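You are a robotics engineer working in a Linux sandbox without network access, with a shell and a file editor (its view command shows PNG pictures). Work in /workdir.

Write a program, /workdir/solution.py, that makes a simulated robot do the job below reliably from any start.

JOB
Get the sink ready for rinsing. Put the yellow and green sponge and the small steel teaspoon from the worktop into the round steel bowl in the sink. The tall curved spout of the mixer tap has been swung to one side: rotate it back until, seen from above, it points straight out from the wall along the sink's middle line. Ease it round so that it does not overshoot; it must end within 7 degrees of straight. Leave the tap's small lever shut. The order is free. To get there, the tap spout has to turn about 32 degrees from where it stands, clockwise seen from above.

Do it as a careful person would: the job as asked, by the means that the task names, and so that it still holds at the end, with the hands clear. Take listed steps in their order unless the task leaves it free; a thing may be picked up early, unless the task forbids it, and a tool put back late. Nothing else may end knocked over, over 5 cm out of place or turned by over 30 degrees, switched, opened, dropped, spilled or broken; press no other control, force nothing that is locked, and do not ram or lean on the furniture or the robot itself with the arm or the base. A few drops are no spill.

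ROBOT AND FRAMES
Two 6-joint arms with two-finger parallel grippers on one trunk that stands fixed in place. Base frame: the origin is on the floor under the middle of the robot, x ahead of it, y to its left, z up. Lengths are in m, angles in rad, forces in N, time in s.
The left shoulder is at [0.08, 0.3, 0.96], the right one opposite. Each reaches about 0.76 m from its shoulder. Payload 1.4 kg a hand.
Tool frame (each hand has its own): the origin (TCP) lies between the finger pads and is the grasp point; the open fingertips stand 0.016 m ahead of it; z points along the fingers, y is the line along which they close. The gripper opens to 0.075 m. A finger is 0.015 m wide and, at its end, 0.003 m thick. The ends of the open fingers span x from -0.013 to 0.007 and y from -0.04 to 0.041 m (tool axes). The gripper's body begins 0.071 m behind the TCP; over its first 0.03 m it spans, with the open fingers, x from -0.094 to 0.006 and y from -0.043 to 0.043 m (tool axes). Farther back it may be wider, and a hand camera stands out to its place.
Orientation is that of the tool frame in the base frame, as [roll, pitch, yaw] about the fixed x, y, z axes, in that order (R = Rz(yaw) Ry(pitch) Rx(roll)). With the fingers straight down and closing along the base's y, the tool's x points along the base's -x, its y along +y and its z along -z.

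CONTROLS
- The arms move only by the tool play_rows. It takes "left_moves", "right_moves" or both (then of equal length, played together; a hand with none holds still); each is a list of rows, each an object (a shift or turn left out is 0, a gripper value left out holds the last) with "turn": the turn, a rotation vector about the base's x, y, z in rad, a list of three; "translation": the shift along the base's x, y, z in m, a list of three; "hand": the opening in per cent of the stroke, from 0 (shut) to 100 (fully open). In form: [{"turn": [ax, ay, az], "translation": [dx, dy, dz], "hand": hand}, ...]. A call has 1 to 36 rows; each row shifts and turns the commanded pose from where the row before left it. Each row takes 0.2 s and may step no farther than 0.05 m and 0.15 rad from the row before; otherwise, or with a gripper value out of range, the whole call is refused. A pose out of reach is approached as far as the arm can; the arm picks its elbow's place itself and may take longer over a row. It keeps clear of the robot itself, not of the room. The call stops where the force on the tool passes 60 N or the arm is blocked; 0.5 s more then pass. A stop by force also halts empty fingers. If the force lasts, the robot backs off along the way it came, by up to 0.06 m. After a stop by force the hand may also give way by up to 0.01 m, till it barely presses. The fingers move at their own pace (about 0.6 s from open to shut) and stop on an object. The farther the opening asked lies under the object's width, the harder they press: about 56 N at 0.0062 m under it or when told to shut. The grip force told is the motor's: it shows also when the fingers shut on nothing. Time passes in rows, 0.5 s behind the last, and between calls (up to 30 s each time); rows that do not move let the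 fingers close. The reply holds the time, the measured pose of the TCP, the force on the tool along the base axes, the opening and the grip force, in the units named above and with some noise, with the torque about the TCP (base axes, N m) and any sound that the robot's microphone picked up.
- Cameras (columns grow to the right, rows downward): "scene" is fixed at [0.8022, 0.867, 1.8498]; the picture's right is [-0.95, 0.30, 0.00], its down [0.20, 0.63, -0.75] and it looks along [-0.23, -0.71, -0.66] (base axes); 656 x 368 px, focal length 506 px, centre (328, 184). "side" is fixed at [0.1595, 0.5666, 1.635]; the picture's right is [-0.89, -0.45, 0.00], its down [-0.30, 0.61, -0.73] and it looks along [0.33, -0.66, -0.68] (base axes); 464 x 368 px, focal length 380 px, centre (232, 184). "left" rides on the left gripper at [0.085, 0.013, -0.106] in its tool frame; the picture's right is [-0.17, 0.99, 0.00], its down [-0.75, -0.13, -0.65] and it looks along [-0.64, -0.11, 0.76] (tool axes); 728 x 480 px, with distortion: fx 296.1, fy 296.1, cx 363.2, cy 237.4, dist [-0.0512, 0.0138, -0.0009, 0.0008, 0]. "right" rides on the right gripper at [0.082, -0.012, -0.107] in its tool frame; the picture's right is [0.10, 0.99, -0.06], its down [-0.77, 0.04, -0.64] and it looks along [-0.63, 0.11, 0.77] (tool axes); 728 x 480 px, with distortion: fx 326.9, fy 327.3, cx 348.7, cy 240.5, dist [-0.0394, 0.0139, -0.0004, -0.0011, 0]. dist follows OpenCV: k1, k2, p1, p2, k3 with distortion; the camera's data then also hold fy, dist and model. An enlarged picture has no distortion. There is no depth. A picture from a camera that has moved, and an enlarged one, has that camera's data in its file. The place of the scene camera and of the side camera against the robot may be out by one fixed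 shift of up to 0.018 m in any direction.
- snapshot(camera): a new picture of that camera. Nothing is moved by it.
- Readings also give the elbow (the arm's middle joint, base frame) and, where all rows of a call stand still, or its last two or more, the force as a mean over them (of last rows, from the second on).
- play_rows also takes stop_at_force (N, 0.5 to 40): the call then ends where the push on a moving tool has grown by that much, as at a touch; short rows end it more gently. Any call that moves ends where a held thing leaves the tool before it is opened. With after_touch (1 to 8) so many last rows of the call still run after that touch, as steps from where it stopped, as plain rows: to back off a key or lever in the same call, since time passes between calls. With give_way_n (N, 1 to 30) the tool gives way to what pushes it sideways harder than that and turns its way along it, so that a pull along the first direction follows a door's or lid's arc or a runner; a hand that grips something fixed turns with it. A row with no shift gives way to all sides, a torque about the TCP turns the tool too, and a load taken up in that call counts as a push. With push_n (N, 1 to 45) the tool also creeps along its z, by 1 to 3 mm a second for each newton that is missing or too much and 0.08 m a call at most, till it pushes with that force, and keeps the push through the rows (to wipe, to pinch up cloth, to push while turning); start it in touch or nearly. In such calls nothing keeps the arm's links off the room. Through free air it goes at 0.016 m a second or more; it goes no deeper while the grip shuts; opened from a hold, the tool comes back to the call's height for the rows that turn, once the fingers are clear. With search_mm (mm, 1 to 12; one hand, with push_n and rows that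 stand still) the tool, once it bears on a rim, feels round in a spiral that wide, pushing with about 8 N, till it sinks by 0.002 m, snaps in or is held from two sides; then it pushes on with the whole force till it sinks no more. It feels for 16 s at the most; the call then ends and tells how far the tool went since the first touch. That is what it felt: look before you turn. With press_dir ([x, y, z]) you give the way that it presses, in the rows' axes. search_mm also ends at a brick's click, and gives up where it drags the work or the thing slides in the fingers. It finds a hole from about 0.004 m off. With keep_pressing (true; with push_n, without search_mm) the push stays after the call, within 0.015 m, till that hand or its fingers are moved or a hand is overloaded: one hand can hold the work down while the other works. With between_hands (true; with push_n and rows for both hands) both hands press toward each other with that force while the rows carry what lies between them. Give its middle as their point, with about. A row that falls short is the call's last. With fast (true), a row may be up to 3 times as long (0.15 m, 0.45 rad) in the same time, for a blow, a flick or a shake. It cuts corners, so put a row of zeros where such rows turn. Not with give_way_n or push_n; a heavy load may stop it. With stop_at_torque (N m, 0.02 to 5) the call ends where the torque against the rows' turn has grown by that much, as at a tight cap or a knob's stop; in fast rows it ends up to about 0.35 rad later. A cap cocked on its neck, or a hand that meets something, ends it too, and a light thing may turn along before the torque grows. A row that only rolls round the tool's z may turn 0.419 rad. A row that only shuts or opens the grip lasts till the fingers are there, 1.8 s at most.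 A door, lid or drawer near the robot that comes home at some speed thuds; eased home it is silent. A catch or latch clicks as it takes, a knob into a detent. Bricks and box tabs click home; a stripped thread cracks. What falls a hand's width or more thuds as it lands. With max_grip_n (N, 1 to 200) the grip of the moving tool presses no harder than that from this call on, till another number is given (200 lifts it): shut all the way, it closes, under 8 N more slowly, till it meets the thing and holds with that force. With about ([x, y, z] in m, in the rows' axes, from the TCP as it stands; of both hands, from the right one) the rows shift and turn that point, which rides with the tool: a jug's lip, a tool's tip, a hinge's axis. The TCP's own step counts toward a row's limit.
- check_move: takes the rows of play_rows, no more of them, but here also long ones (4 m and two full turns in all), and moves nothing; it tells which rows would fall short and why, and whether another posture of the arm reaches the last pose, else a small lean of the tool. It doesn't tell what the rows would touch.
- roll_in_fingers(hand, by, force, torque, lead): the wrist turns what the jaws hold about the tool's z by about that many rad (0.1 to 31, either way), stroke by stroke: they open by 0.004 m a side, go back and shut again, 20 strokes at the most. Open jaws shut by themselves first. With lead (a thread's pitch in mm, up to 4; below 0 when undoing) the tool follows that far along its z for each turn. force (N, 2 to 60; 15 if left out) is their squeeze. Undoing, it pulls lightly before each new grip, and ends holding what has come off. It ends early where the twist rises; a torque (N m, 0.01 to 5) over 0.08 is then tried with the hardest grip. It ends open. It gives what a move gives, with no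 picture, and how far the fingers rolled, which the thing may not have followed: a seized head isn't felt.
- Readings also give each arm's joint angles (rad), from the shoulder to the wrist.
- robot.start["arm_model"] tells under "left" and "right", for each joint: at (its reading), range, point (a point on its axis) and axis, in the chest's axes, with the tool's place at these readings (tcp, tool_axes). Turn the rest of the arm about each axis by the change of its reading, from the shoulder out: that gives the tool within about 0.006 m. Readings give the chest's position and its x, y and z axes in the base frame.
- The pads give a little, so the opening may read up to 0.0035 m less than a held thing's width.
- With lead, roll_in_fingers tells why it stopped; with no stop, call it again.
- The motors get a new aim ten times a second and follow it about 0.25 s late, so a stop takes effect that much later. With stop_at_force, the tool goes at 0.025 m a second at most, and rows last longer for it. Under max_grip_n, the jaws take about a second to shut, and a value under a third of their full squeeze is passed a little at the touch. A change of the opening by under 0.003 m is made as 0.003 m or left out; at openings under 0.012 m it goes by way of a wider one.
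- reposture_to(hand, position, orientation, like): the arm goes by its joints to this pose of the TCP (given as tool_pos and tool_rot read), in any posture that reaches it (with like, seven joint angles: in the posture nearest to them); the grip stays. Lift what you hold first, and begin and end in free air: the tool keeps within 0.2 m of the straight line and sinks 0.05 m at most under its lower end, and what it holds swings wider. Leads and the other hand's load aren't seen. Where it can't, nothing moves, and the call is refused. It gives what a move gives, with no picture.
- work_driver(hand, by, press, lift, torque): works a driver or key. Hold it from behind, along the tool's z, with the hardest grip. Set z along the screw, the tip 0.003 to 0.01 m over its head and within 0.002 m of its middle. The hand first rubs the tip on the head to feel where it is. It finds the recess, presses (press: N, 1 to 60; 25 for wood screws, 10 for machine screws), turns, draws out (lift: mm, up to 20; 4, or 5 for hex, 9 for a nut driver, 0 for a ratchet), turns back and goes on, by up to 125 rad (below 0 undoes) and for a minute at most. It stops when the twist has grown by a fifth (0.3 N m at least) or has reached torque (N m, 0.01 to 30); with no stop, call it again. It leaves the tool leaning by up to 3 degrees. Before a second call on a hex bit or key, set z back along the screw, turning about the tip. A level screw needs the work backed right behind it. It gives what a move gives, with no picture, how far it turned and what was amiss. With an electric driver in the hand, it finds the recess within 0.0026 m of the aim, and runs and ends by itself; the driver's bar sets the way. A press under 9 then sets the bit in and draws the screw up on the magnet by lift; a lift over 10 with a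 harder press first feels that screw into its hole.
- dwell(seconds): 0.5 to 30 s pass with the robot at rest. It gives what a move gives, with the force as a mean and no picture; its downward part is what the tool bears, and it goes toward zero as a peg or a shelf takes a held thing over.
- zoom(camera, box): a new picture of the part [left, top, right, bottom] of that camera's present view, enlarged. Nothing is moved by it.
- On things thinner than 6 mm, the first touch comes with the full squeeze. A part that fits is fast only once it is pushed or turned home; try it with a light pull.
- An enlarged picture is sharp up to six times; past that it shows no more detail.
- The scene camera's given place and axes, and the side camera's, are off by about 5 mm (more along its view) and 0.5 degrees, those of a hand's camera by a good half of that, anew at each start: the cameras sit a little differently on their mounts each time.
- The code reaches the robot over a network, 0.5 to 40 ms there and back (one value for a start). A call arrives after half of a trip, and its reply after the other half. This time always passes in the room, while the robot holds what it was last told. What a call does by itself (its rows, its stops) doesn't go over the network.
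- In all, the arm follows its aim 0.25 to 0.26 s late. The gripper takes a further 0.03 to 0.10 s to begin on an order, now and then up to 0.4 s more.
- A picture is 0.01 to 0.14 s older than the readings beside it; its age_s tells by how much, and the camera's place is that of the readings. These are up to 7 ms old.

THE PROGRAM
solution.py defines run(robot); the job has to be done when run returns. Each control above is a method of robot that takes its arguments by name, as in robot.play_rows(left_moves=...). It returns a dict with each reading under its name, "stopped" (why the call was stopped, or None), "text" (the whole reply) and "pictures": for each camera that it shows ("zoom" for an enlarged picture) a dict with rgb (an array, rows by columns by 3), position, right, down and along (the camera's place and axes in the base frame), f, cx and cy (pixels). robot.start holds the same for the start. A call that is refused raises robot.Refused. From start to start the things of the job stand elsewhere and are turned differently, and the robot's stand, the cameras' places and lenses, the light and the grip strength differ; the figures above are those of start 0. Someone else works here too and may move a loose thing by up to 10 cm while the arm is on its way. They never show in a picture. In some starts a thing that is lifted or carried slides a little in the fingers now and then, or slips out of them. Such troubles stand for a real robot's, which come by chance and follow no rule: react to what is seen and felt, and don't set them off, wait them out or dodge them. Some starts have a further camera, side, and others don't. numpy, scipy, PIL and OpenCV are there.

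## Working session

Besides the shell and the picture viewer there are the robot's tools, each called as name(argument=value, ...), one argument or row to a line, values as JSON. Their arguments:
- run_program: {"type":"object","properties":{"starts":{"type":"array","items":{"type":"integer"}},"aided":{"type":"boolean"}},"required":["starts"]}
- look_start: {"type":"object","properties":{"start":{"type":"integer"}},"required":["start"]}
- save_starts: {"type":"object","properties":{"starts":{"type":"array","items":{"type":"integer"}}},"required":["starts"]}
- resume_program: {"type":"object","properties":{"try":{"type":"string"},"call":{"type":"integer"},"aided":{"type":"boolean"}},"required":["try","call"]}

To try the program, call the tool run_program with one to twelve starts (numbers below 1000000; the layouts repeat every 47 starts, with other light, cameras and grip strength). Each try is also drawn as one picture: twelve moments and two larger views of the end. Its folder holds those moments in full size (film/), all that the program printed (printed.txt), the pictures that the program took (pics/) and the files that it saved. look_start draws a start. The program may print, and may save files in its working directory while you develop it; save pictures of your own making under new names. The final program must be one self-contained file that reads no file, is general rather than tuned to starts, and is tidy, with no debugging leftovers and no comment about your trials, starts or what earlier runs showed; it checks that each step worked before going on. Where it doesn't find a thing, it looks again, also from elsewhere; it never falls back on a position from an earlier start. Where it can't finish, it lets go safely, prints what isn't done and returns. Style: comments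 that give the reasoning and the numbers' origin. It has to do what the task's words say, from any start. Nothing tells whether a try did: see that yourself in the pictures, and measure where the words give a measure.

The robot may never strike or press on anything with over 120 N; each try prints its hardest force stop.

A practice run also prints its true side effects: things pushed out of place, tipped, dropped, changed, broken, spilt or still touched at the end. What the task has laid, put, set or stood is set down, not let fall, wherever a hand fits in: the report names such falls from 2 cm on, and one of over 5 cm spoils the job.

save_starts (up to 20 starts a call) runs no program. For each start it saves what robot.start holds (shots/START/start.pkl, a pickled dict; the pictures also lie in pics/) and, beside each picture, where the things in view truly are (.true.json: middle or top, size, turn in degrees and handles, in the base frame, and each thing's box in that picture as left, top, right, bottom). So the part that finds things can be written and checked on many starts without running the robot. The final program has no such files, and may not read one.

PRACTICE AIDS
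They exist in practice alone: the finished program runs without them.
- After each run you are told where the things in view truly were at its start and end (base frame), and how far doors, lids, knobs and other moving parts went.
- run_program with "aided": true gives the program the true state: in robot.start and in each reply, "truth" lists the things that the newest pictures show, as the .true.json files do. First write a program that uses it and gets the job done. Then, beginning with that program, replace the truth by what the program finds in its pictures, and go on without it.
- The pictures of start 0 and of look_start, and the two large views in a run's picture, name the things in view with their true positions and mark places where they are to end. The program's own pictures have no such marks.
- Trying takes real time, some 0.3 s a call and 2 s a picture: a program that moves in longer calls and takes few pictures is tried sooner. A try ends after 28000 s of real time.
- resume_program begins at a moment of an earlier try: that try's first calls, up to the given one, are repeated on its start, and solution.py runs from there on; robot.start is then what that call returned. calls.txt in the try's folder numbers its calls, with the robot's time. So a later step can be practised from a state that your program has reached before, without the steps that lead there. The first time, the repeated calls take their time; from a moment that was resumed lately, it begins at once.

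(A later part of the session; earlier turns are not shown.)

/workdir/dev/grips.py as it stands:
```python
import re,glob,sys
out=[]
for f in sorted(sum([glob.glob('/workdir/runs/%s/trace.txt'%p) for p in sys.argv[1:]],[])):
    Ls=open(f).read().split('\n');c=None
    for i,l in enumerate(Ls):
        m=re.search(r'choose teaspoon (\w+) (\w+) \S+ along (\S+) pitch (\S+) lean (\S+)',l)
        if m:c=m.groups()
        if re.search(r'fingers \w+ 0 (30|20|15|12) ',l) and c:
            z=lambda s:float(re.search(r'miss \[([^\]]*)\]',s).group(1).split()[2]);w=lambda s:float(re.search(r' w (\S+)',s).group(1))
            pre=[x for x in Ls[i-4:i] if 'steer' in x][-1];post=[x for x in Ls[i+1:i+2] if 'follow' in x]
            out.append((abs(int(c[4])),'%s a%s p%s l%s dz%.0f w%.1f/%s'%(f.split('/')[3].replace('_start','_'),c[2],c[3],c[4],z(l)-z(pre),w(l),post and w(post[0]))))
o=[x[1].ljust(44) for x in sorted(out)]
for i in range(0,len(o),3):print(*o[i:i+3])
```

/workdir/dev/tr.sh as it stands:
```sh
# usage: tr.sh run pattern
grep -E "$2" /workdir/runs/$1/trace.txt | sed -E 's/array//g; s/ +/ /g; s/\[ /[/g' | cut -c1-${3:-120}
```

run_program(
  starts=[2,71,95,97,99,100,102,103],
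  aided=true,
)

```text
start 2: the program ran to its end; ended at 482 s after 220 calls; force stops 0; side effects: none; picture: runs/030_start2/film.png
truly, at the start (base frame, m): sponge middle [0.483, -0.146, 0.907]; steel mixing bowl middle [0.658, 0.182, 0.786], turned 179.0 degrees; teaspoon middle [0.645, -0.214, 0.898], turned 38.0 degrees; tap spout middle [0.842, 0.194, 1.156], turned to 32.0 degrees (shut 0.0, open 60.0); dish brush middle [0.563, -0.517, 0.91], turned -106.0 degrees; top drawer middle [0.668, -0.407, 0.763], slid to 0.0 (shut 0.0, open 0.463)
truly, at the end (base frame, m): sponge middle [0.649, 0.189, 0.748]; steel mixing bowl middle [0.658, 0.182, 0.786], turned 179.0 degrees; teaspoon middle [0.649, 0.2, 0.769], turned -59.0 degrees; tap spout middle [0.827, 0.232, 1.156], turned to 0.5 degrees (shut 0.0, open 60.0); dish brush middle [0.563, -0.517, 0.91], turned -106.0 degrees
truly, parts that move: tap spout turns from 0 (shut) to 60 (open) degrees: 32 at the start, 0.5 to 32.7 on the way, 0.5 at the end; top drawer slides from 0 (shut) to 463 (open) mm: 0 at the start, 0 to 0 on the way, 0 at the end; kettle switch turns from 0 (shut) to 14 (open) degrees: 0 at the start, 0 to 0 on the way, 0 at the end; spray bottle trigger turns from 0 (shut) to 20 (open) degrees: -0 at the start, -0 to -0 on the way, -0 at the end; washing-up liquid pump slides from 0 (shut) to 13 (open) mm: -0 at the start, -0 to -0 on the way, -0 at the end; kettle lid turns from 0 (shut) to 82 (open) degrees: -0 at the start, -0 to -0 on the way, -0 at the end; tap lever turns from 0 (shut) to 40 (open) degrees: 0 at the start, 0 to 0 on the way, 0 at the end; left sink cupboard door turns from 0 (shut) to 94 (open) degrees: 0 at the start,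 0 to 0 on the way, 0 at the end
Done: sponge and teaspoon lie in the bowl, and the spout stands 0.5 degrees off straight.

start 71: the program ran to its end; ended at 572 s after 279 calls; force stops 0; side effects: none; picture: runs/030_start71/film.png
truly, at the start (base frame, m): sponge middle [0.39, -0.205, 0.952]; steel mixing bowl middle [0.705, 0.099, 0.825], turned -93.0 degrees; teaspoon middle [0.557, -0.288, 0.943], turned -92.0 degrees; tap spout middle [0.836, 0.085, 1.216], turned to 32.0 degrees (shut 0.0, open 60.0); dish brush middle [0.365, -0.555, 0.955], turned -95.0 degrees; top drawer middle [0.554, -0.513, 0.8], slid to 0.0 (shut 0.0, open 0.489); kettle switch middle [0.608, -0.6, 0.975], turned to 0.0 degrees (shut 0.0, open 14.0); spray bottle middle [0.641, -0.275, 1.074], turned -131.0 degrees
truly, at the end (base frame, m): sponge middle [0.699, 0.115, 0.787]; steel mixing bowl middle [0.705, 0.099, 0.825], turned -93.0 degrees; teaspoon middle [0.694, 0.127, 0.811], turned -26.0 degrees; tap spout middle [0.827, 0.126, 1.216], turned to 1.6 degrees (shut 0.0, open 60.0); dish brush middle [0.365, -0.555, 0.955], turned -95.0 degrees; spray bottle middle [0.641, -0.275, 1.074], turned -131.0 degrees; top drawer middle [0.554, -0.513, 0.8], slid to 0.0 (shut 0.0, open 0.489)
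truly, parts that move: tap spout turns from 0 (shut) to 60 (open) degrees: 32 at the start, 1.6 to 32 on the way, 1.6 at the end; top drawer slides from 0 (shut) to 489 (open) mm: 0 at the start, 0 to 0 on the way, 0 at the end; kettle switch turns from 0 (shut) to 14 (open) degrees: 0 at the start, 0 to 0 on the way, 0 at the end; spray bottle trigger turns from 0 (shut) to 20 (open) degrees: -0 at the start, -0 to -0 on the way, -0 at the end; kettle lid turns from 0 (shut) to 82 (open) degrees: -0 at the start, -0 to -0 on the way, -0 at the end; tap lever turns from 0 (shut) to 40 (open) degrees: 0 at the start, 0 to 0 on the way, 0 at the end; washing-up liquid pump slides from 0 (shut) to 13 (open) mm: -0 at the start, -0 to -0 on the way, -0 at the end; second drawer slides from 0 (shut) to 489 (open) mm: 0 at the start, 0 to 0 on the way, 0 at the end
Setback: the right arm was stopped: stopped in row 13 (right hand): the held thing left the tool; the commanded pose is now the measured one.
Done: sponge and teaspoon lie in the bowl, and the spout stands 2.0 degrees off straight.

start 95: the program ran to its end; ended at 508 s after 257 calls; force stops 0; side effects: none; picture: runs/030_start95/film.png
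truly, at the start (base frame, m): sponge middle [0.398, -0.211, 0.897]; steel mixing bowl middle [0.631, 0.263, 0.776], turned 121.0 degrees; teaspoon middle [0.568, -0.042, 0.888], turned 173.0 degrees; tap spout middle [0.822, 0.236, 1.147], turned to 32.0 degrees (shut 0.0, open 60.0); dish brush middle [0.441, -0.471, 0.9], turned -102.0 degrees; kettle base plug middle [0.551, -0.617, 1.047], turned 176.0 degrees; kettle switch middle [0.606, -0.414, 0.918], turned to 0.0 degrees (shut 0.0, open 14.0); kettle base cord middle [0.6, -0.556, 0.912]; top drawer middle [0.555, -0.331, 0.752], slid to 0.0 (shut 0.0, open 0.464)
truly, at the end (base frame, m): sponge middle [0.625, 0.282, 0.741]; steel mixing bowl middle [0.63, 0.263, 0.776], turned 121.0 degrees; teaspoon middle [0.625, 0.265, 0.752], turned -132.0 degrees; tap spout middle [0.813, 0.275, 1.147], turned to 1.6 degrees (shut 0.0, open 60.0); dish brush middle [0.441, -0.471, 0.9], turned -102.0 degrees; kettle switch middle [0.606, -0.414, 0.918], turned to 0.0 degrees (shut 0.0, open 14.0); top drawer middle [0.555, -0.331, 0.752], slid to 0.0 (shut 0.0, open 0.464); kettle base plug middle [0.551, -0.617, 1.047], turned 176.0 degrees
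truly, parts that move: tap spout turns from 0 (shut) to 60 (open) degrees: 32 at the start, 1.6 to 32.6 on the way, 1.6 at the end; kettle switch turns from 0 (shut) to 14 (open) degrees: 0 at the start, 0 to 0 on the way, 0 at the end; top drawer slides from 0 (shut) to 464 (open) mm: 0 at the start, 0 to 0 on the way, 0 at the end; kettle lid turns from 0 (shut) to 82 (open) degrees: -0 at the start, -0 to -0 on the way, -0 at the end; spray bottle trigger turns from 0 (shut) to 20 (open) degrees: -0 at the start, -0 to -0 on the way, -0 at the end; washing-up liquid pump slides from 0 (shut) to 13 (open) mm: -0 at the start, -0 to -0 on the way, -0 at the end; tap lever turns from 0 (shut) to 40 (open) degrees: 0 at the start, 0 to 0 on the way, 0 at the end; second drawer slides from 0 (shut) to 464 (open) mm: 0 at the start, 0 to 0 on the way, 0 at the end
Setback: the left hand does not see the teaspoon where it was.
Done: sponge and teaspoon lie in the bowl, and the spout stands 2.0 degrees off straight.

start 97: the program ran to its end; ended at 528 s after 288 calls; force stops 0; side effects: none; picture: runs/030_start97/film.png
truly, at the start (base frame, m): sponge middle [0.464, -0.156, 0.957]; steel mixing bowl middle [0.602, 0.227, 0.83], turned 106.0 degrees; teaspoon middle [0.599, -0.277, 0.947], turned 147.0 degrees; tap spout middle [0.808, 0.191, 1.219], turned to 32.0 degrees (shut 0.0, open 60.0); dish brush middle [0.528, -0.541, 0.96], turned -121.0 degrees
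truly, at the end (base frame, m): sponge middle [0.599, 0.224, 0.787]; steel mixing bowl middle [0.602, 0.227, 0.83], turned 106.0 degrees; teaspoon middle [0.586, 0.215, 0.808], turned -115.0 degrees; tap spout middle [0.791, 0.23, 1.219], turned to 0.8 degrees (shut 0.0, open 60.0); dish brush middle [0.528, -0.541, 0.96], turned -121.0 degrees
truly, parts that move: tap spout turns from 0 (shut) to 60 (open) degrees: 32 at the start, 0.8 to 32.1 on the way, 0.8 at the end; spray bottle trigger turns from 0 (shut) to 20 (open) degrees: -0 at the start, -0 to -0 on the way, -0 at the end; top drawer slides from 0 (shut) to 487 (open) mm: 0 at the start, 0 to 0 on the way, 0 at the end; kettle switch turns from 0 (shut) to 14 (open) degrees: 0 at the start, 0 to 0 on the way, 0 at the end; kettle lid turns from 0 (shut) to 82 (open) degrees: -0 at the start, -0 to -0 on the way, -0 at the end; washing-up liquid pump slides from 0 (shut) to 13 (open) mm: -0 at the start, -0 to -0 on the way, -0 at the end; tap lever turns from 0 (shut) to 40 (open) degrees: 0 at the start, 0 to 0 on the way, 0 at the end; second drawer slides from 0 (shut) to 487 (open) mm: 0 at the start, 0 to 0 on the way, 0 at the end
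Setback: the right hand does not see the teaspoon where it was.
Done: sponge and teaspoon lie in the bowl, and the spout stands 1.5 degrees off straight.

start 99: the program ran to its end; ended at 578 s after 278 calls; force stops 0; side effects: none; picture: runs/030_start99/film.png
truly, at the start (base frame, m): sponge middle [0.408, -0.126, 0.916]; steel mixing bowl middle [0.642, 0.276, 0.795], turned 149.0 degrees; teaspoon middle [0.578, -0.177, 0.907], turned 80.0 degrees; tap spout middle [0.827, 0.22, 1.167], turned to 32.0 degrees (shut 0.0, open 60.0); dish brush middle [0.468, -0.406, 0.919], turned -83.0 degrees; top drawer middle [0.632, -0.379, 0.771], slid to 0.0 (shut 0.0, open 0.466); plug middle [0.868, 0.457, 0.916], turned -82.0 degrees; tap lever middle [0.893, 0.206, 0.97], turned to 0.0 degrees (shut 0.0, open 40.0); second drawer middle [0.632, -0.379, 0.63], slid to 0.0 (shut 0.0, open 0.466); kettle switch middle [0.694, -0.455, 0.937], turned to 0.0 degrees (shut 0.0, open 14.0)
truly, at the end (base frame, m): sponge middle [0.627, 0.277, 0.755]; steel mixing bowl middle [0.637, 0.276, 0.795], turned 153.0 degrees; teaspoon middle [0.624, 0.292, 0.775], turned 134.0 degrees; tap spout middle [0.814, 0.258, 1.167], turned to 1.3 degrees (shut 0.0, open 60.0); dish brush middle [0.468, -0.406, 0.919], turned -83.0 degrees
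truly, parts that move: tap spout turns from 0 (shut) to 60 (open) degrees: 32 at the start, 1.3 to 33.9 on the way, 1.3 at the end; top drawer slides from 0 (shut) to 466 (open) mm: 0 at the start, 0 to 0 on the way, 0 at the end; tap lever turns from 0 (shut) to 40 (open) degrees: 0 at the start, 0 to 0 on the way, 0 at the end; second drawer slides from 0 (shut) to 466 (open) mm: 0 at the start, 0 to 0 on the way, 0 at the end; kettle switch turns from 0 (shut) to 14 (open) degrees: 0 at the start, 0 to 0 on the way, 0 at the end; spray bottle trigger turns from 0 (shut) to 20 (open) degrees: -0 at the start, -0 to -0 on the way, -0 at the end; kettle lid turns from 0 (shut) to 82 (open) degrees: -0 at the start, -0 to -0 on the way, -0 at the end; washing-up liquid pump slides from 0 (shut) to 13 (open) mm: -0 at the start, -0 to -0 on the way, -0 at the end
Done: sponge and teaspoon lie in the bowl, and the spout stands 2.0 degrees off straight.

start 100: the program ran to its end; ended at 432 s after 219 calls; force stops 0; side effects: none; picture: runs/030_start100/film.png
truly, at the start (base frame, m): sponge middle [0.47, -0.094, 0.903]; steel mixing bowl middle [0.693, 0.267, 0.782], turned -2.0 degrees; teaspoon middle [0.527, -0.262, 0.894], turned -101.0 degrees; tap spout middle [0.828, 0.197, 1.154], turned to 32.0 degrees (shut 0.0, open 60.0); dish brush middle [0.445, -0.488, 0.906], turned -112.0 degrees; kettle base plug middle [0.532, -0.649, 1.054], turned 175.0 degrees; kettle switch middle [0.593, -0.447, 0.925], turned to 0.0 degrees (shut 0.0, open 14.0); kettle base cord middle [0.583, -0.59, 0.919]; top drawer middle [0.544, -0.363, 0.759], slid to 0.0 (shut 0.0, open 0.465)
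truly, at the end (base frame, m): sponge middle [0.679, 0.259, 0.745]; steel mixing bowl middle [0.689, 0.267, 0.782], turned -2.0 degrees; teaspoon middle [0.687, 0.235, 0.759], turned 10.0 degrees; tap spout middle [0.821, 0.237, 1.154], turned to 1.2 degrees (shut 0.0, open 60.0); dish brush middle [0.445, -0.488, 0.906], turned -112.0 degrees; kettle switch middle [0.593, -0.447, 0.925], turned to 0.0 degrees (shut 0.0, open 14.0); top drawer middle [0.544, -0.363, 0.759], slid to 0.0 (shut 0.0, open 0.465)
truly, parts that move: tap spout turns from 0 (shut) to 60 (open) degrees: 32 at the start, 1.2 to 32.3 on the way, 1.2 at the end; kettle switch turns from 0 (shut) to 14 (open) degrees: 0 at the start, 0 to 0 on the way, 0 at the end; top drawer slides from 0 (shut) to 465 (open) mm: 0 at the start, 0 to 0 on the way, 0 at the end; kettle lid turns from 0 (shut) to 82 (open) degrees: -0 at the start, -0 to -0 on the way, -0 at the end; spray bottle trigger turns from 0 (shut) to 20 (open) degrees: -0 at the start, -0 to -0 on the way, -0 at the end; washing-up liquid pump slides from 0 (shut) to 13 (open) mm: -0 at the start, -0 to -0 on the way, -0 at the end; tap lever turns from 0 (shut) to 40 (open) degrees: 0 at the start, 0 to 0 on the way, 0 at the end; second drawer slides from 0 (shut) to 465 (open) mm: 0 at the start, 0 to 0 on the way, 0 at the end
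Setback: the teaspoon does not stay where it was seen.
Done: sponge and teaspoon lie in the bowl, and the spout stands 1.0 degrees off straight.

start 102: the program ran to its end; ended at 515 s after 255 calls; force stops 0; side effects: none; picture: runs/030_start102/film.png
truly, at the start (base frame, m): sponge middle [0.6, 0.074, 0.937]; steel mixing bowl middle [0.544, 0.593, 0.811], turned -58.0 degrees; teaspoon middle [0.678, 0.23, 0.927], turned -6.0 degrees; tap spout middle [0.638, 0.704, 1.198], turned to 32.0 degrees (shut 0.0, open 60.0)
truly, at the end (base frame, m): sponge middle [0.52, 0.578, 0.776]; steel mixing bowl middle [0.542, 0.59, 0.811], turned -56.0 degrees; teaspoon middle [0.513, 0.588, 0.799], turned 13.0 degrees; tap spout middle [0.601, 0.728, 1.198], turned to 0.1 degrees (shut 0.0, open 60.0)
truly, parts that move: tap spout turns from 0 (shut) to 60 (open) degrees: 32 at the start, 0.1 to 32 on the way, 0.1 at the end; spray bottle trigger turns from 0 (shut) to 20 (open) degrees: -0 at the start, -0 to -0 on the way, -0 at the end; top drawer slides from 0 (shut) to 485 (open) mm: 0 at the start, 0 to 0 on the way, 0 at the end; kettle switch turns from 0 (shut) to 14 (open) degrees: 0 at the start, 0 to 0 on the way, 0 at the end; kettle lid turns from 0 (shut) to 82 (open) degrees: -0 at the start, -0 to -0 on the way, -0 at the end; washing-up liquid pump slides from 0 (shut) to 13 (open) mm: -0 at the start, -0 to -0 on the way, -0 at the end; tap lever turns from 0 (shut) to 40 (open) degrees: 0 at the start, 0 to 0 on the way, 0 at the end; second drawer slides from 0 (shut) to 485 (open) mm: 0 at the start, 0 to 0 on the way, 0 at the end
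Setback: the right hand does not see the sponge where it was.
Done: sponge and teaspoon lie in the bowl, and the spout stands 0.5 degrees off straight.

start 103: the program ran to its end; ended at 508 s after 245 calls; force stops 0; side effects: none; picture: runs/030_start103/film.png
truly, at the start (base frame, m): sponge middle [0.417, -0.239, 0.898]; steel mixing bowl middle [0.649, 0.178, 0.778], turned 73.0 degrees; teaspoon middle [0.555, -0.134, 0.89], turned -43.0 degrees; tap spout middle [0.782, 0.146, 1.147], turned to 32.0 degrees (shut 0.0, open 60.0); dish brush middle [0.402, -0.588, 0.902], turned -99.0 degrees; kettle switch middle [0.61, -0.513, 0.92], turned to 0.0 degrees (shut 0.0, open 14.0); kettle base plug middle [0.568, -0.717, 1.048], turned -180.0 degrees; top drawer middle [0.553, -0.434, 0.755], slid to 0.0 (shut 0.0, open 0.461); kettle base cord middle [0.612, -0.654, 0.914]
truly, at the end (base frame, m): sponge middle [0.638, 0.195, 0.744]; steel mixing bowl middle [0.648, 0.178, 0.778], turned 73.0 degrees; teaspoon middle [0.631, 0.202, 0.766], turned -23.0 degrees; tap spout middle [0.771, 0.183, 1.147], turned to 2.8 degrees (shut 0.0, open 60.0); dish brush middle [0.402, -0.588, 0.902], turned -99.0 degrees; top drawer middle [0.553, -0.434, 0.755], slid to 0.0 (shut 0.0, open 0.461)
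truly, parts that move: tap spout turns from 0 (shut) to 60 (open) degrees: 32 at the start, 2.8 to 33.5 on the way, 2.8 at the end; kettle switch turns from 0 (shut) to 14 (open) degrees: 0 at the start, 0 to 0 on the way, 0 at the end; top drawer slides from 0 (shut) to 461 (open) mm: 0 at the start, 0 to 0 on the way, 0 at the end; spray bottle trigger turns from 0 (shut) to 20 (open) degrees: -0 at the start, -0 to -0 on the way, -0 at the end; kettle lid turns from 0 (shut) to 82 (open) degrees: -0 at the start, -0 to -0 on the way, -0 at the end; washing-up liquid pump slides from 0 (shut) to 13 (open) mm: -0 at the start, -0 to -0 on the way, -0 at the end; tap lever turns from 0 (shut) to 40 (open) degrees: 0 at the start, 0 to 0 on the way, 0 at the end
Setback: the left arm was stopped: stopped in row 15 (left hand): the held thing left the tool; the commanded pose is now the measured one.
Done: sponge and teaspoon lie in the bowl, and the spout stands 2.0 degrees off straight.
```

```bash
cd /workdir; for s in 2 71 95 97 99 100 102 103; do echo "== $s $(bash dev/tr.sh 030_start$s "insight|STOP|real| 0 2 miss" 140 | sed -E 's/miss.* w / /' | tr '\n' ';')"; done; python dev/grips.py '030*'; bash dev/tr.sh 030_start100 "find teasp|choose teasp|TROUBLE" 150 | sed -n 4,20p
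```

```text
== 2  148 fingers left 0 2  60.4 1.3; 187 insight False 7506 7772 0.48; 482 real 814s 396 MB;
== 71  164 fingers left 0 2  63.3 1.4; 202 insight False 0 4860 0.00; 281 STOP at [-332. -394.4 67.3]; 572 real 1016s 400 MB;
== 95  148 fingers right 0 2  60.2 1.4; 186 insight False 11837 10178 0.00; 242 fingers left 0 2  60.2 1.5; 281 insight False 6867 7224 0.47; 508 real 951s 389 MB;
== 97  144 fingers left 0 2  63.6 1.4; 187 insight False 5947 6929 0.38; 528 real 952s 453 MB;
== 99  169 fingers right 0 2  59.4 2.2; 199 insight False 27406 22240 0.15; 255 fingers left 0 2  60.3 1.7; 292 insight False 11854 10716 0.37; 577 real 1012s 397 MB;
== 100  137 fingers left 0 2  60.2 1.5; 175 insight False 8528 9510 0.44; 432 real 797s 427 MB;
== 102  211 fingers right 0 2  63.3 1.5; 237 insight False 10513 14869 0.01; 293 fingers left 0 2  63.3 1.3; 332 insight False 8852 11448 0.34; 514 real 858s 402 MB;
== 103  145 fingers left 0 2  60.5 1.5; 184 insight False 4129 6507 0.16; 257 STOP at [-348.5 -294.6 80.2]; 508 real 1009s 454 MB;
030_2 a-17 p23 l-2 dz-0 w6.5/6.5             030_2 a-10 p42 l3 dz0 w5.8/5.8               030_103 a-16 p31 l-4 dz-3 w6.1/6.1          
030_103 a-14 p42 l-5 dz-1 w6.5/[]            030_99 a12 p21 l5 dz-1 w4.6/4.6              030_102 a-15 p41 l-6 dz-1 w6.2/6.2          
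030_95 a9 p20 l-6 dz-1 w4.5/4.5              030_97 a4 p41 l6 dz-1 w5.2/5.2               030_99 a-3 p40 l-6 dz-1 w6.1/6.1            
030_71 a-19 p51 l-8 dz-1 w7.0/7.0            030_97 a12 p29 l-14 dz-2 w5.9/5.9            030_71 a2 p30 l19 dz-3 w5.2/5.2             
030_71 a1 p-13 l-20 dz-3 w5.6/[]             030_100 a5 p42 l25 dz-3 w1.9/1.9            
 186 find teaspoon (([-323.7, -529.5]), -96) err [-0.1 -0.4] [1.15, 1.14, 1.13]
 186 find teaspoon (([-324.7, -531.5]), -95) err [-1.1 -2.4] [0.96, 0.86, 0.39]
 186 choose teaspoon right relay 0.4 along -11 pitch 7 lean 6
 225 find teaspoon (([-322.8, -531.8]), -97) err [0.9 -2.7] [1.13, 1.12, 1.12]
 236 find teaspoon (([-364.4, -549.6]), 82) err [-8.9 -90.2] [0.57, 0.45, 0.41]
 236 TROUBLE the teaspoon does not stay where it was seen
 251 find teaspoon (([-355.7, -461.5]), -100) err [-0.2 -2.1] [1.0, 0.99, 0.97]
 259 find teaspoon (([-355.7, -461.5]), -100) err [-0.2 -2.1] [1.0, 0.99, 0.97]
 259 find teaspoon (([-359.3, -462.1]), -101) err [-3.8 -2.7] [0.96, 0.94, 0.33]
 259 choose teaspoon left direct 1.2 along 5 pitch 42 lean 25
 282 find teaspoon (([-356.7, -460. ]), -101) err [-1.2 -0.6] [1.09, 1.05, 1.03]
 292 find teaspoon (([-355.7, -460. ]), -100) err [-0.2 -0.6] [1.06, 1.04, 1.02]
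 354 find teaspoon None [0.76, 0.62, 0.62]
```

View /workdir/runs/030_start103/film.png

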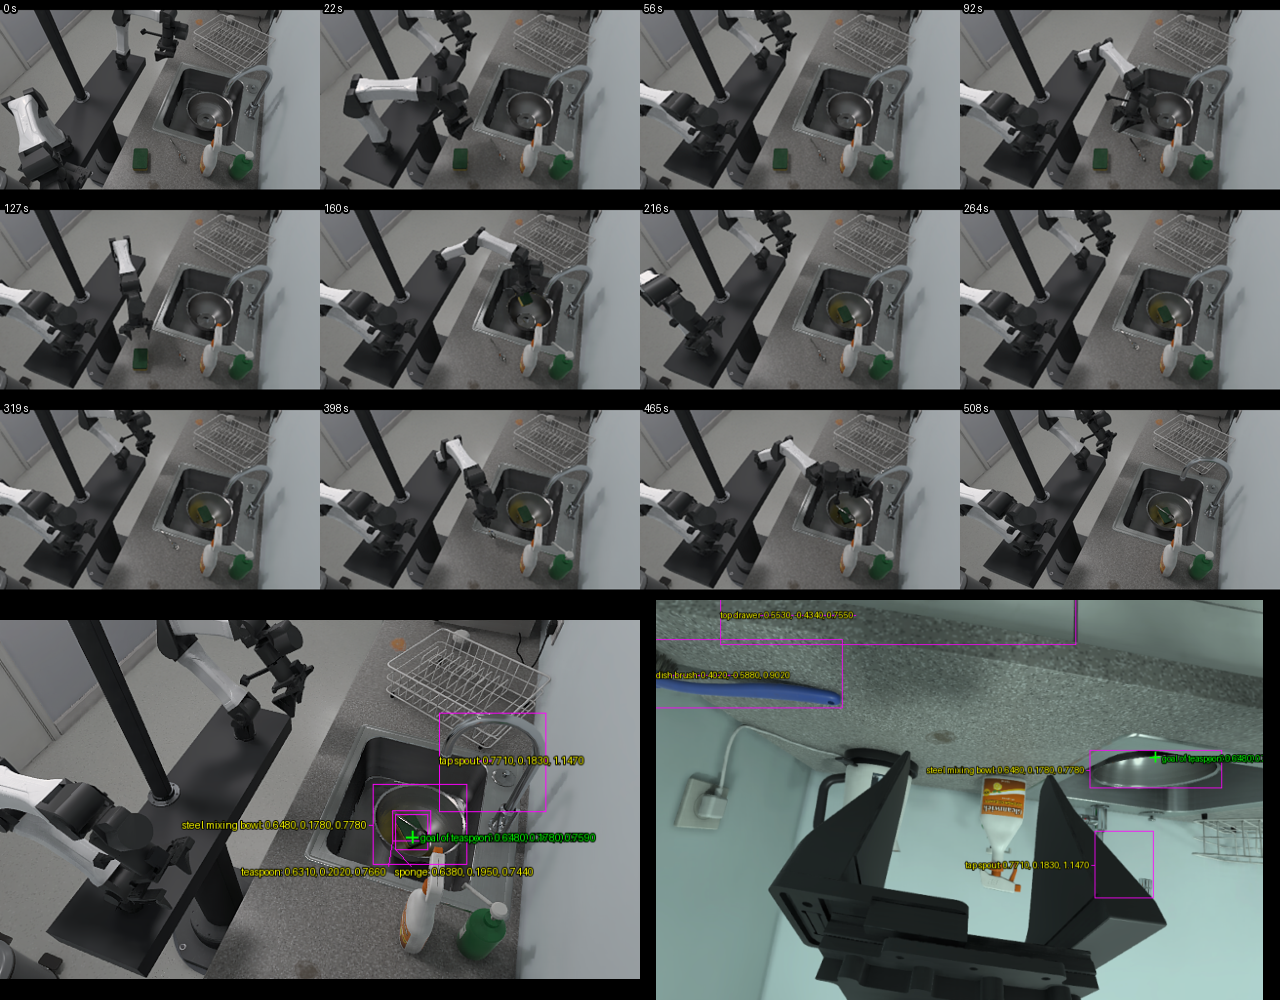

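```bash
cd /workdir && ls src && grep -n "def swing_spout" -A95 src/h_job.py
```

```text
a_geometry.py
b_sink.py
c_worktop.py
d_calibration.py
e_room.py
f_planner.py
g_arms.py
h_job.py
375:    def swing_spout(self, angle, lead):
376-        """Take the spout between the fingers just above its mouth and lead it slowly round to
377-        straight. It trails the soft hand by a degree or two, so it stops just short."""
378-        plans = {hand: self.planner.sweep(hand, angle, 0.0) for hand in ROOT}
379-        hand = min(plans, key=lambda hand: plans[hand].cost)
380-        arm, joints = self.arms[hand], plans[hand].joints
381-        if plans[hand].cost > WORKABLE:
382-            raise Trouble("no hand reaches the spout")
383-        arm.set_fingers(SPOUT_OPENING)
384-        self.reach(hand, joints[0])
385-        try:
386-            self.steer(hand, np.linspace(*joints[:2], 3))
387-            arm.set_fingers(0, GRIP_FORCE["spout"])
388-            self.check_grip(hand, "spout")
389-            # Clamped, the tube would wind up the wrist and then slip. With 2 mm of play on each
390-            # side it turns freely in the fingers, yet cannot run ahead.
391-            arm.set_fingers(arm.width + 0.004)
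392-            unloaded = arm.trim
393-            self.steer(hand, joints[1:-1], EASING, lead)
394-            self.room.spout = 0.0
395-            # The push is taken back first, or the hand would spring on as it opens.
396-            arm.follow([arm.course], GENTLE, unloaded)
397-        finally:
398-            # Wherever the hand has got to, it leaves straight back along its fingers.
399-            arm.set_fingers(SPOUT_OPENING)
400-            posture = Posture(hand, arm.course + self.calibration.errors[hand][:6])
401-            self.follow(hand, joints_for(hand, posture.tcp - [[0.03], [0.06]] * posture.axes[:, 2],
402-                                         posture.axes), GENTLE)
403-
404-    def straighten_spout(self):
405-        angle = self.measure_spout()
406-        # Each go may push harder than the one before, in case the swivel is stiff.
407-        for lead in (0.035, 0.05, 0.06, 0.07):
408-            # The cameras give the angle to about 2 degrees; 7 are allowed.
409-            if abs(angle) < np.radians(4.1):
410-                return
411-            with attempt():
412-                self.swing_spout(angle, lead)
413-            angle = self.measure_spout()
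414-        if abs(angle) > np.radians(5):
415-            raise Trouble(f"the spout stands {np.degrees(angle):.0f} degrees off straight")
416-
417-
418-def run(robot):
419-    job = Job(robot)
420-    try:
421-        job.survey()
422-        for hand in ("right", "left"):
423-            job.calibrate(hand)
424-    except Trouble as trouble:
425-        print(f"Nothing is done: {trouble}.")
426-        return
427-    undone = {"sponge": None, "teaspoon": None, "spout": None}
428-    # The sponge comes first, as a soft bed for the spoon, and has a second turn in case the
429-    # spoon lay in its way. The spout comes last: once straight, it hangs over the bowl.
430-    for name in ("sponge", "teaspoon", "sponge", "spout"):
431-        try:
432-            if name == "spout":
433-                job.straighten_spout()
434-            elif name in undone:
435-                job.put_in_bowl(name)
436-            undone.pop(name, None)
437-        except Trouble as trouble:
438-            undone[name] = trouble
439-    for name, trouble in undone.items():
440-        print(f"Not done with the {name}: {trouble}.")
441-    if not undone:
442-        print("Done: sponge and teaspoon lie in the bowl, and the spout stands "
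443-              f"{abs(np.degrees(job.room.spout)):.1f} degrees off straight.")
```

```bash
cd /workdir && sed -n 1,375p src/h_job.py
```

```text
# ---------------------------------------------------------------------- the job

# Speeds of the tool in m/s: empty, with a load, near things, and with the spout.
FREE, LADEN, GENTLE, EASING = 0.16, 0.1, 0.04, 0.02
WORKTOP_SPOTS = combinations(np.arange(FRONT_EDGE, WALL, 0.02), np.arange(-0.8, 0.4, 0.02), [0])
RIGHT_OF_SINK = WORKTOP_SPOTS[(WORKTOP_SPOTS[:, 1] < -0.24) & (WORKTOP_SPOTS[:, 0] < -0.06)]
TAP_SPOTS = combinations(np.arange(-0.22, 0.04, 0.02), np.arange(-0.18, 0.08, 0.02),
                         np.arange(0.08, 0.39, 0.02))
BASIN_SPOTS = WORKTOP_SPOTS[outside_of(BASIN, WORKTOP_SPOTS) < -0.01] - 0.04 * UP
# The squeeze for each thing, and the opening under which the fingers hold nothing. The sponge
# weighs a tenth of a newton; squeezed harder, it tends to stay on a fingertip.
GRIP_FORCE = {"sponge": 2, "teaspoon": 30, "spout": 8}
LEAST_WIDTH = {"sponge": 0.008, "teaspoon": 0.0012, "spout": 0.012}


class Job:
    def __init__(self, robot):
        self.robot = robot
        self.arms = {hand: Arm(robot, hand) for hand in ROOT}
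        self.loads = dict.fromkeys(ROOT)
        self.room = Room()
        # The first and the latest top view of the scene camera.
        self.reference = self.scene = None
        self.calibration = self.planner = self.empty_bowl = None
        # The last thing that a hand's camera could not make out from close by.
        self.unseen = None
        # Where each thing was last seen or held, and from where the present search has looked.
        self.last_places, self.lookouts = {}, []

    # ---- moving

    def follow(self, hand, waypoints, speed):
        self.arms[hand].follow(waypoints - self.calibration.errors[hand][:6], speed)

    def steer(self, hand, waypoints, speed=GENTLE, lead=0.02):
        """From the first waypoint exactly to the last, checking the way at every half leg."""
        halves = (np.repeat(waypoints, 2, 0)[1:-1] + np.repeat(waypoints, 2, 0)[2:]) / 2
        self.arms[hand].steer(halves - self.calibration.errors[hand][:6], speed, lead)

    def travel(self, hand, goal):
        arm, load = self.arms[hand], self.loads[hand]
        start = arm.course + self.calibration.errors[hand][:6]
        if length(goal - start) > 0.002:
            # Until it has been measured, a hand may be 3.5 cm from where it is read.
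            margin = 0.025 if self.calibration.knows(hand) else 0.05
            corners = self.planner.path(hand, start, goal, arm.opening, load, margin)
            self.follow(hand, corners[1:], FREE if load is None else LADEN)

    def park(self, hand):
        self.travel(hand, PARKED + self.calibration.errors[hand][:6])

    def reach(self, hand, goal):
        self.park(OTHER[hand])
        self.travel(hand, goal)

    # ---- looking

    def snapshot(self, camera):
        return View(self.robot.snapshot(camera=camera)["pictures"][camera])

    def enlarged(self, camera, whole, spots, detail):
        """The part of a view that shows the spots, with about detail pixels a metre."""
        spots = spots[whole.shows(spots)]
        if len(spots) == 0:
            return whole
        frame = np.array(whole.rgb.shape[1::-1])
        size = np.rint(frame / np.clip(detail / np.median(whole.pixels_per_metre(spots)), 1.5, 6))
        pixels = whole.pixels(spots)
        step = 0.9 * size
        counts = np.ptp(pixels, axis=0) // step + 1
        first = (pixels.min(0) + pixels.max(0) - counts * step) / 2
        tiles = []
        for index in np.unique((pixels - first) // step, axis=0):
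            corner = np.clip(first + (index + 0.5) * step - size / 2, 0, frame - size).astype(int)
            box = [int(edge) for edge in (*corner, *corner + size)]
            tile = View(self.robot.zoom(camera=camera, box=box)["pictures"]["zoom"])
            tiles.append(tile.posed(whole.position, whole.axes))
        return stitched(whole, tiles)

    def scene_view(self, spots, detail):
        fitted = self.reference.view
        return self.enlarged("scene", self.snapshot("scene").posed(fitted.position, fitted.axes),
                             spots, detail)

    def camera_pose(self, hand):
        arm, calibration = self.arms[hand], self.calibration
        return calibration.camera(calibration.sink, calibration.errors[hand], hand,
                                  joints_for(hand, *arm.pose), arm.mount)

    def hand_view(self, hand):
        """A picture of the hand camera. Where it shows the speckle, it is posed by that and
        improves the calibration."""
        arm = self.arms[hand]
        view = self.snapshot(hand).posed(*self.camera_pose(hand))
        measured = pose_on_speckle(self.reference, view,
                                   0.02 if self.calibration.knows(hand) > 1 else 0.055)
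        if measured is None:
            return view
        self.calibration.add(hand, joints_for(hand, *arm.pose), arm.mount, *measured)
        return measured[0]

    def overview(self, hand):
        """The worktop right of the sink from well above, from a new posture."""
        spots = RIGHT_OF_SINK[::5]
        self.lookouts.append(self.planner.viewpoint(
            hand, self.arms[hand].mount, spots,
            lambda _, steepness: np.minimum(steepness / 0.6, 1) / len(spots), 0.035, self.lookouts))
        self.reach(hand, self.lookouts[-1])
        return Top(self.enlarged(hand, self.hand_view(hand), RIGHT_OF_SINK, 1900))

    def look_at_scene(self):
        """A new top view with both arms out of the way; returns what is in the bowl."""
        for hand in ROOT:
            self.park(hand)
        self.scene = Top(self.scene_view(np.vstack([RIGHT_OF_SINK, BASIN_SPOTS]), 2400))
        self.note_bowl(find_bowl(self.scene.view))
        contents = BowlPicture(self.scene, self.room.bowl)
        self.room.bed = contents.sponge(self.empty_bowl)
        return contents

    def note_bowl(self, bowl):
        if bowl is not None:
            self.room.bowl = bowl

    def map_worktop(self, tops):
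        self.room.lying = {}
        for name, finder in FINDERS.items():
            for top in tops:
                known = self.room.lying.get(name)
                seen = finder(top, known)
                if seen and (known is None or seen.certainty > known.certainty):
                    self.room.lying[name] = seen
        self.room.carve(tops)

    # ---- getting ready

    def survey(self):
        """Take both arms out of the picture, and find the sink and what stands around it."""
        for arm in self.arms.values():
            arm.rise()
            arm.follow([PARKED], FREE)
        for _ in range(3):
            given = self.snapshot("scene")
            view, agreement = fit_camera(self.enlarged("scene", search_sink(given),
                                                       np.vstack([WORKTOP_SPOTS, TAP_SPOTS]), 2400))
            self.room.bowl, self.room.spout = find_bowl(view), find_spout([(view, 0.0015)])
            if agreement > 0.5 and self.room.bowl is not None and self.room.spout is not None:
                break
        else:
            raise Trouble("the sink with its bowl and tap was not found")
        self.reference = self.scene = Top(view)
        self.calibration = Calibration(given, view)
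        self.planner = Planner(self.room, self.calibration)
        self.empty_bowl = BowlPicture(self.scene, self.room.bowl)
        self.map_worktop([self.scene])

    def calibrate(self, hand):
        """Look closely at bare worktop from four postures that differ as much as may be."""
        bare = WORKTOP_SPOTS[self.reference.shows_bare(WORKTOP_SPOTS[None])[0]][::3]
        earlier = []
        for _ in range(8):
            with attempt():
                # Full marks for 25 spots (3 dm²) seen as well as from 0.3 m straight above.
                earlier.append(self.planner.viewpoint(
                    hand, self.arms[hand].mount, bare,
                    lambda distance, steepness: np.clip(0.3 * steepness / distance, 0, 1) ** 2 / 25,
                    0.03 if self.calibration.knows(hand) else 0.055, earlier))
                self.reach(hand, earlier[-1])
                self.hand_view(hand)
            if self.calibration.knows(hand) == 4:
                return
        if not self.calibration.knows(hand):
            raise Trouble(f"the {hand} hand's camera could not be matched to the worktop")

    # ---- sponge and teaspoon

    def find(self, name):
        """Where a thing lies. The hands' cameras see what the bottles hide from the scene's."""
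        tops = [self.scene]
        for hand in ("right", "left", "right"):
            with attempt():
                tops.append(self.overview(hand))
            self.map_worktop(tops)
            if name in self.room.lying and self.room.lying[name].sure:
                break
        if name not in self.room.lying:
            lost = name == "teaspoon" and name in self.last_places
            sights = [comb_for_spoon(top, self.last_places[name]) for top in tops if lost]
            if not any(sights):
                raise Trouble(f"the {name} was not found on the worktop")
            self.room.lying[name] = max(filter(None, sights), key=lambda seen: seen.certainty)
        self.lookouts = []
        return self.room.lying[name]

    def choose(self, thing):
        """The hand and the plan that get the thing into the bowl, or a step nearer to it."""
        planner, least, best = self.planner, np.inf, None
        # Laying it down and taking it anew weighs as four just tolerable things, dragging as ten.
        for extra, plan_for in ((0, planner.grip_for_bowl), (4, planner.grip_for_relay),
                                (10, planner.drag)):
            for hand in ROOT if extra < least else ():
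                plan = plan_for(hand, thing)
                if plan.cost < min(WORKABLE, least - extra):
                    least, best = plan.cost + extra, (hand, plan)
        if best is None:
            raise Trouble(f"no hand can safely get at the {thing.name}")
        return best

    def sight(self, hand, thing):
        """The thing as the hand's camera sees it, and the same as the arm has to aim at it."""
        view = self.hand_view(hand)
        seen = FINDERS[thing.name](Top(view), thing)
        if seen is None:
            # The picture may cut it off. Or it is too flat a view, if the other cameras have
            # since found the thing at the same place again.
            outline = placed(thing.position, thing.axes, 1.2 * thing_balls(thing)[:, :3])
            again = self.unseen and thing.lies_as(self.unseen)
            self.unseen = seen = thing
            if not thing.sure or (view.shows(outline).all() and not again):
                raise Trouble(f"the {hand} hand does not see the {thing.name} where it was")
        # Its place counts from the camera, so what the calibration misses cancels.
        position, axes = self.camera_pose(hand)
        from_camera = (seen.position - view.position) @ view.axes
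        return seen, seen.moved(position + axes @ from_camera, seen.axes)

    def approach(self, thing):
        """Bring a hand just over the thing. Its camera checks twice on the way in that the
        thing still lies where the plan has it, and corrects the aim."""
        for _ in range(3):
            self.last_places[thing.name] = thing.position
            hand, plan = self.choose(thing)
            # The camera has to look between the fingers.
            self.arms[hand].set_fingers(max(plan.opening, 0.05))
            self.reach(hand, plan.joints[0])
            for last_look in (False, True):
                seen, target = self.sight(hand, thing)
                if not seen.lies_as(thing):
                    break
                plan = self.planner.aimed(hand, plan, target)
                if last_look:
                    return hand, plan
                self.steer(hand, plan.joints[:2])
            if not seen.sure:
                break
            thing = self.room.lying[thing.name] = seen
        raise Trouble(f"the {thing.name} does not stay where it was seen")

    def holds(self, hand, name):
        return LEAST_WIDTH[name] < self.arms[hand].width

    def check_grip(self, hand, name):
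        if not self.holds(hand, name):
            raise Trouble(f"the {name} is not in the {hand} hand")

    def take(self, hand, name, plan):
        arm = self.arms[hand]
        if name == "teaspoon":
            # Aiming 5 mm deeper overcomes the joints' friction, so the fingertips stay on the
            # worktop as they close, instead of riding up on the handle and flicking it away.
            arm.follow([arm.course], GENTLE, arm.trim - np.r_[0.005 * UP, 0, 0, 0])
        arm.set_fingers(0, GRIP_FORCE[name])
        self.loads[hand] = plan.load
        del self.room.lying[name]
        self.follow(hand, plan.joints[::-1], GENTLE)
        self.check_grip(hand, name)

    def lay(self, hand, name, joints, opening):
        """Carry the load along a way in, open the fingers where it rests, and back out."""
        arm = self.arms[hand]
        self.travel(hand, joints[0])
        self.check_grip(hand, name)
        for caught in (False, True, True):
            self.steer(hand, joints)
            if caught:
                # The sponge can catch on an open finger; a new light grip, down here, frees it.
                arm.set_fingers(0, GRIP_FORCE[name])
            # Wider than for taking, so that the spoon's bowl passes between the fingers.
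            arm.set_fingers(min(opening + 0.008, STROKE))
            self.loads[hand] = None
            if self.leaves_behind(hand, name, joints[::-1]):
                return
        raise Trouble(f"the {name} clings to the {hand} hand")

    def leaves_behind(self, hand, name, way_out):
        """Back out with open fingers, and tell whether the thing stayed where it was laid."""
        if name != "sponge":
            self.follow(hand, way_out, GENTLE)
            return True
        # The pictures are taken 5 cm apart, as high as may be, for the bowl's wall blocks the view.
        tcps = Posture(hand, way_out).tcp
        lower = length(tcps - tcps[-1]) > 0.05
        self.follow(hand, way_out[lower], GENTLE)
        earlier = self.snapshot(hand)
        self.follow(hand, way_out[~lower], GENTLE)
        return not sponge_rides_along(earlier, self.snapshot(hand), self.arms[hand].pose[0])

    def lay_in_bowl(self, hand, name, plan):
        """The hand's own camera measures the bowl from just above: the margins in there are
        small, and the bowl may have been moved."""
        for _ in range(3):
            release = self.planner.release(hand, plan.load, plan.opening)
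            if release.cost > WORKABLE:
                break
            self.travel(hand, release.joints[0])
            expected = self.room.bowl
            bowl = find_bowl(self.snapshot(hand).posed(*self.camera_pose(hand)), 0.016)
            if bowl is None or length(bowl - expected) > 0.025:
                # A ring so far off may be a reflection, so the scene camera has the last word.
                bowl = find_bowl(self.scene_view(BASIN_SPOTS, 2400))
            self.note_bowl(bowl)
            aimed = self.planner.releases(hand, plan.load, plan.opening, *release.numbers[:, None])
            if length(self.room.bowl - expected) < 0.025 and aimed.cost[0] < release.cost + 1.5:
                self.lay(hand, name, aimed.joints[0], plan.opening)
                return
        raise Trouble(f"the {hand} hand cannot get into the bowl")

    def put_back(self, hand, name, plan):
        """After a mishap, let go safely: what the hand still holds goes back to where it lay."""
        self.last_places[name] = self.calibration.sink.from_base(self.arms[hand].pose[0])
        for _ in range(3):
            if self.loads[hand] is not None and self.holds(hand, name):
                with attempt():
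                    self.lay(hand, name, plan.joints, plan.opening)
        self.arms[hand].set_fingers(plan.opening)
        self.loads[hand] = None

    def transfer(self, name):
        """Lay the thing into the bowl, or bring it to where a hand can do that next."""
        hand, plan = self.approach(self.find(name))
        self.arms[hand].set_fingers(plan.opening)
        self.steer(hand, plan.joints[1:])
        if "drawn" in plan:
            ends = Posture(hand, np.array([plan.joints[-1], plan.drawn[-1]]))
            self.follow(hand, joints_for(hand, np.linspace(*ends.tcp, 6), ends.axes[0]), EASING)
            self.follow(hand, plan.drawn[::-1], GENTLE)
            del self.room.lying[name]
            return
        try:
            self.take(hand, name, plan)
            if "down" in plan:
                self.lay(hand, name, plan.down, plan.opening)
            else:
                self.lay_in_bowl(hand, name, plan)
        except Trouble:
            self.put_back(hand, name, plan)
            raise

    def put_in_bowl(self, name):
        before = BowlPicture(self.scene, self.room.bowl)
        for _ in range(10):
            with attempt():
                self.transfer(name)
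            added = self.look_at_scene().shows_more_than(before)
            inside = self.room.bed is not None if name == "sponge" else added
            outside = FINDERS[name](self.scene)
            if inside and name not in self.room.lying and not (outside and outside.sure):
                return
        raise Trouble(f"the {name} is not seen in the bowl")

    # ---- the tap

    def measure_spout(self):
        views = []
        for hand in ROOT:
            self.park(hand)
        for hand in ROOT:
            whole = self.snapshot(hand).posed(*self.camera_pose(hand))
            views.append((self.enlarged(hand, whole, TAP_SPOTS, 1000), 0.012))
        angle = find_spout(views + [(self.scene_view(TAP_SPOTS, 1200), 0.0015)])
        if angle is None:
            raise Trouble("the spout was not found")
        self.room.spout = angle
        return angle

    def swing_spout(self, angle, lead):
```

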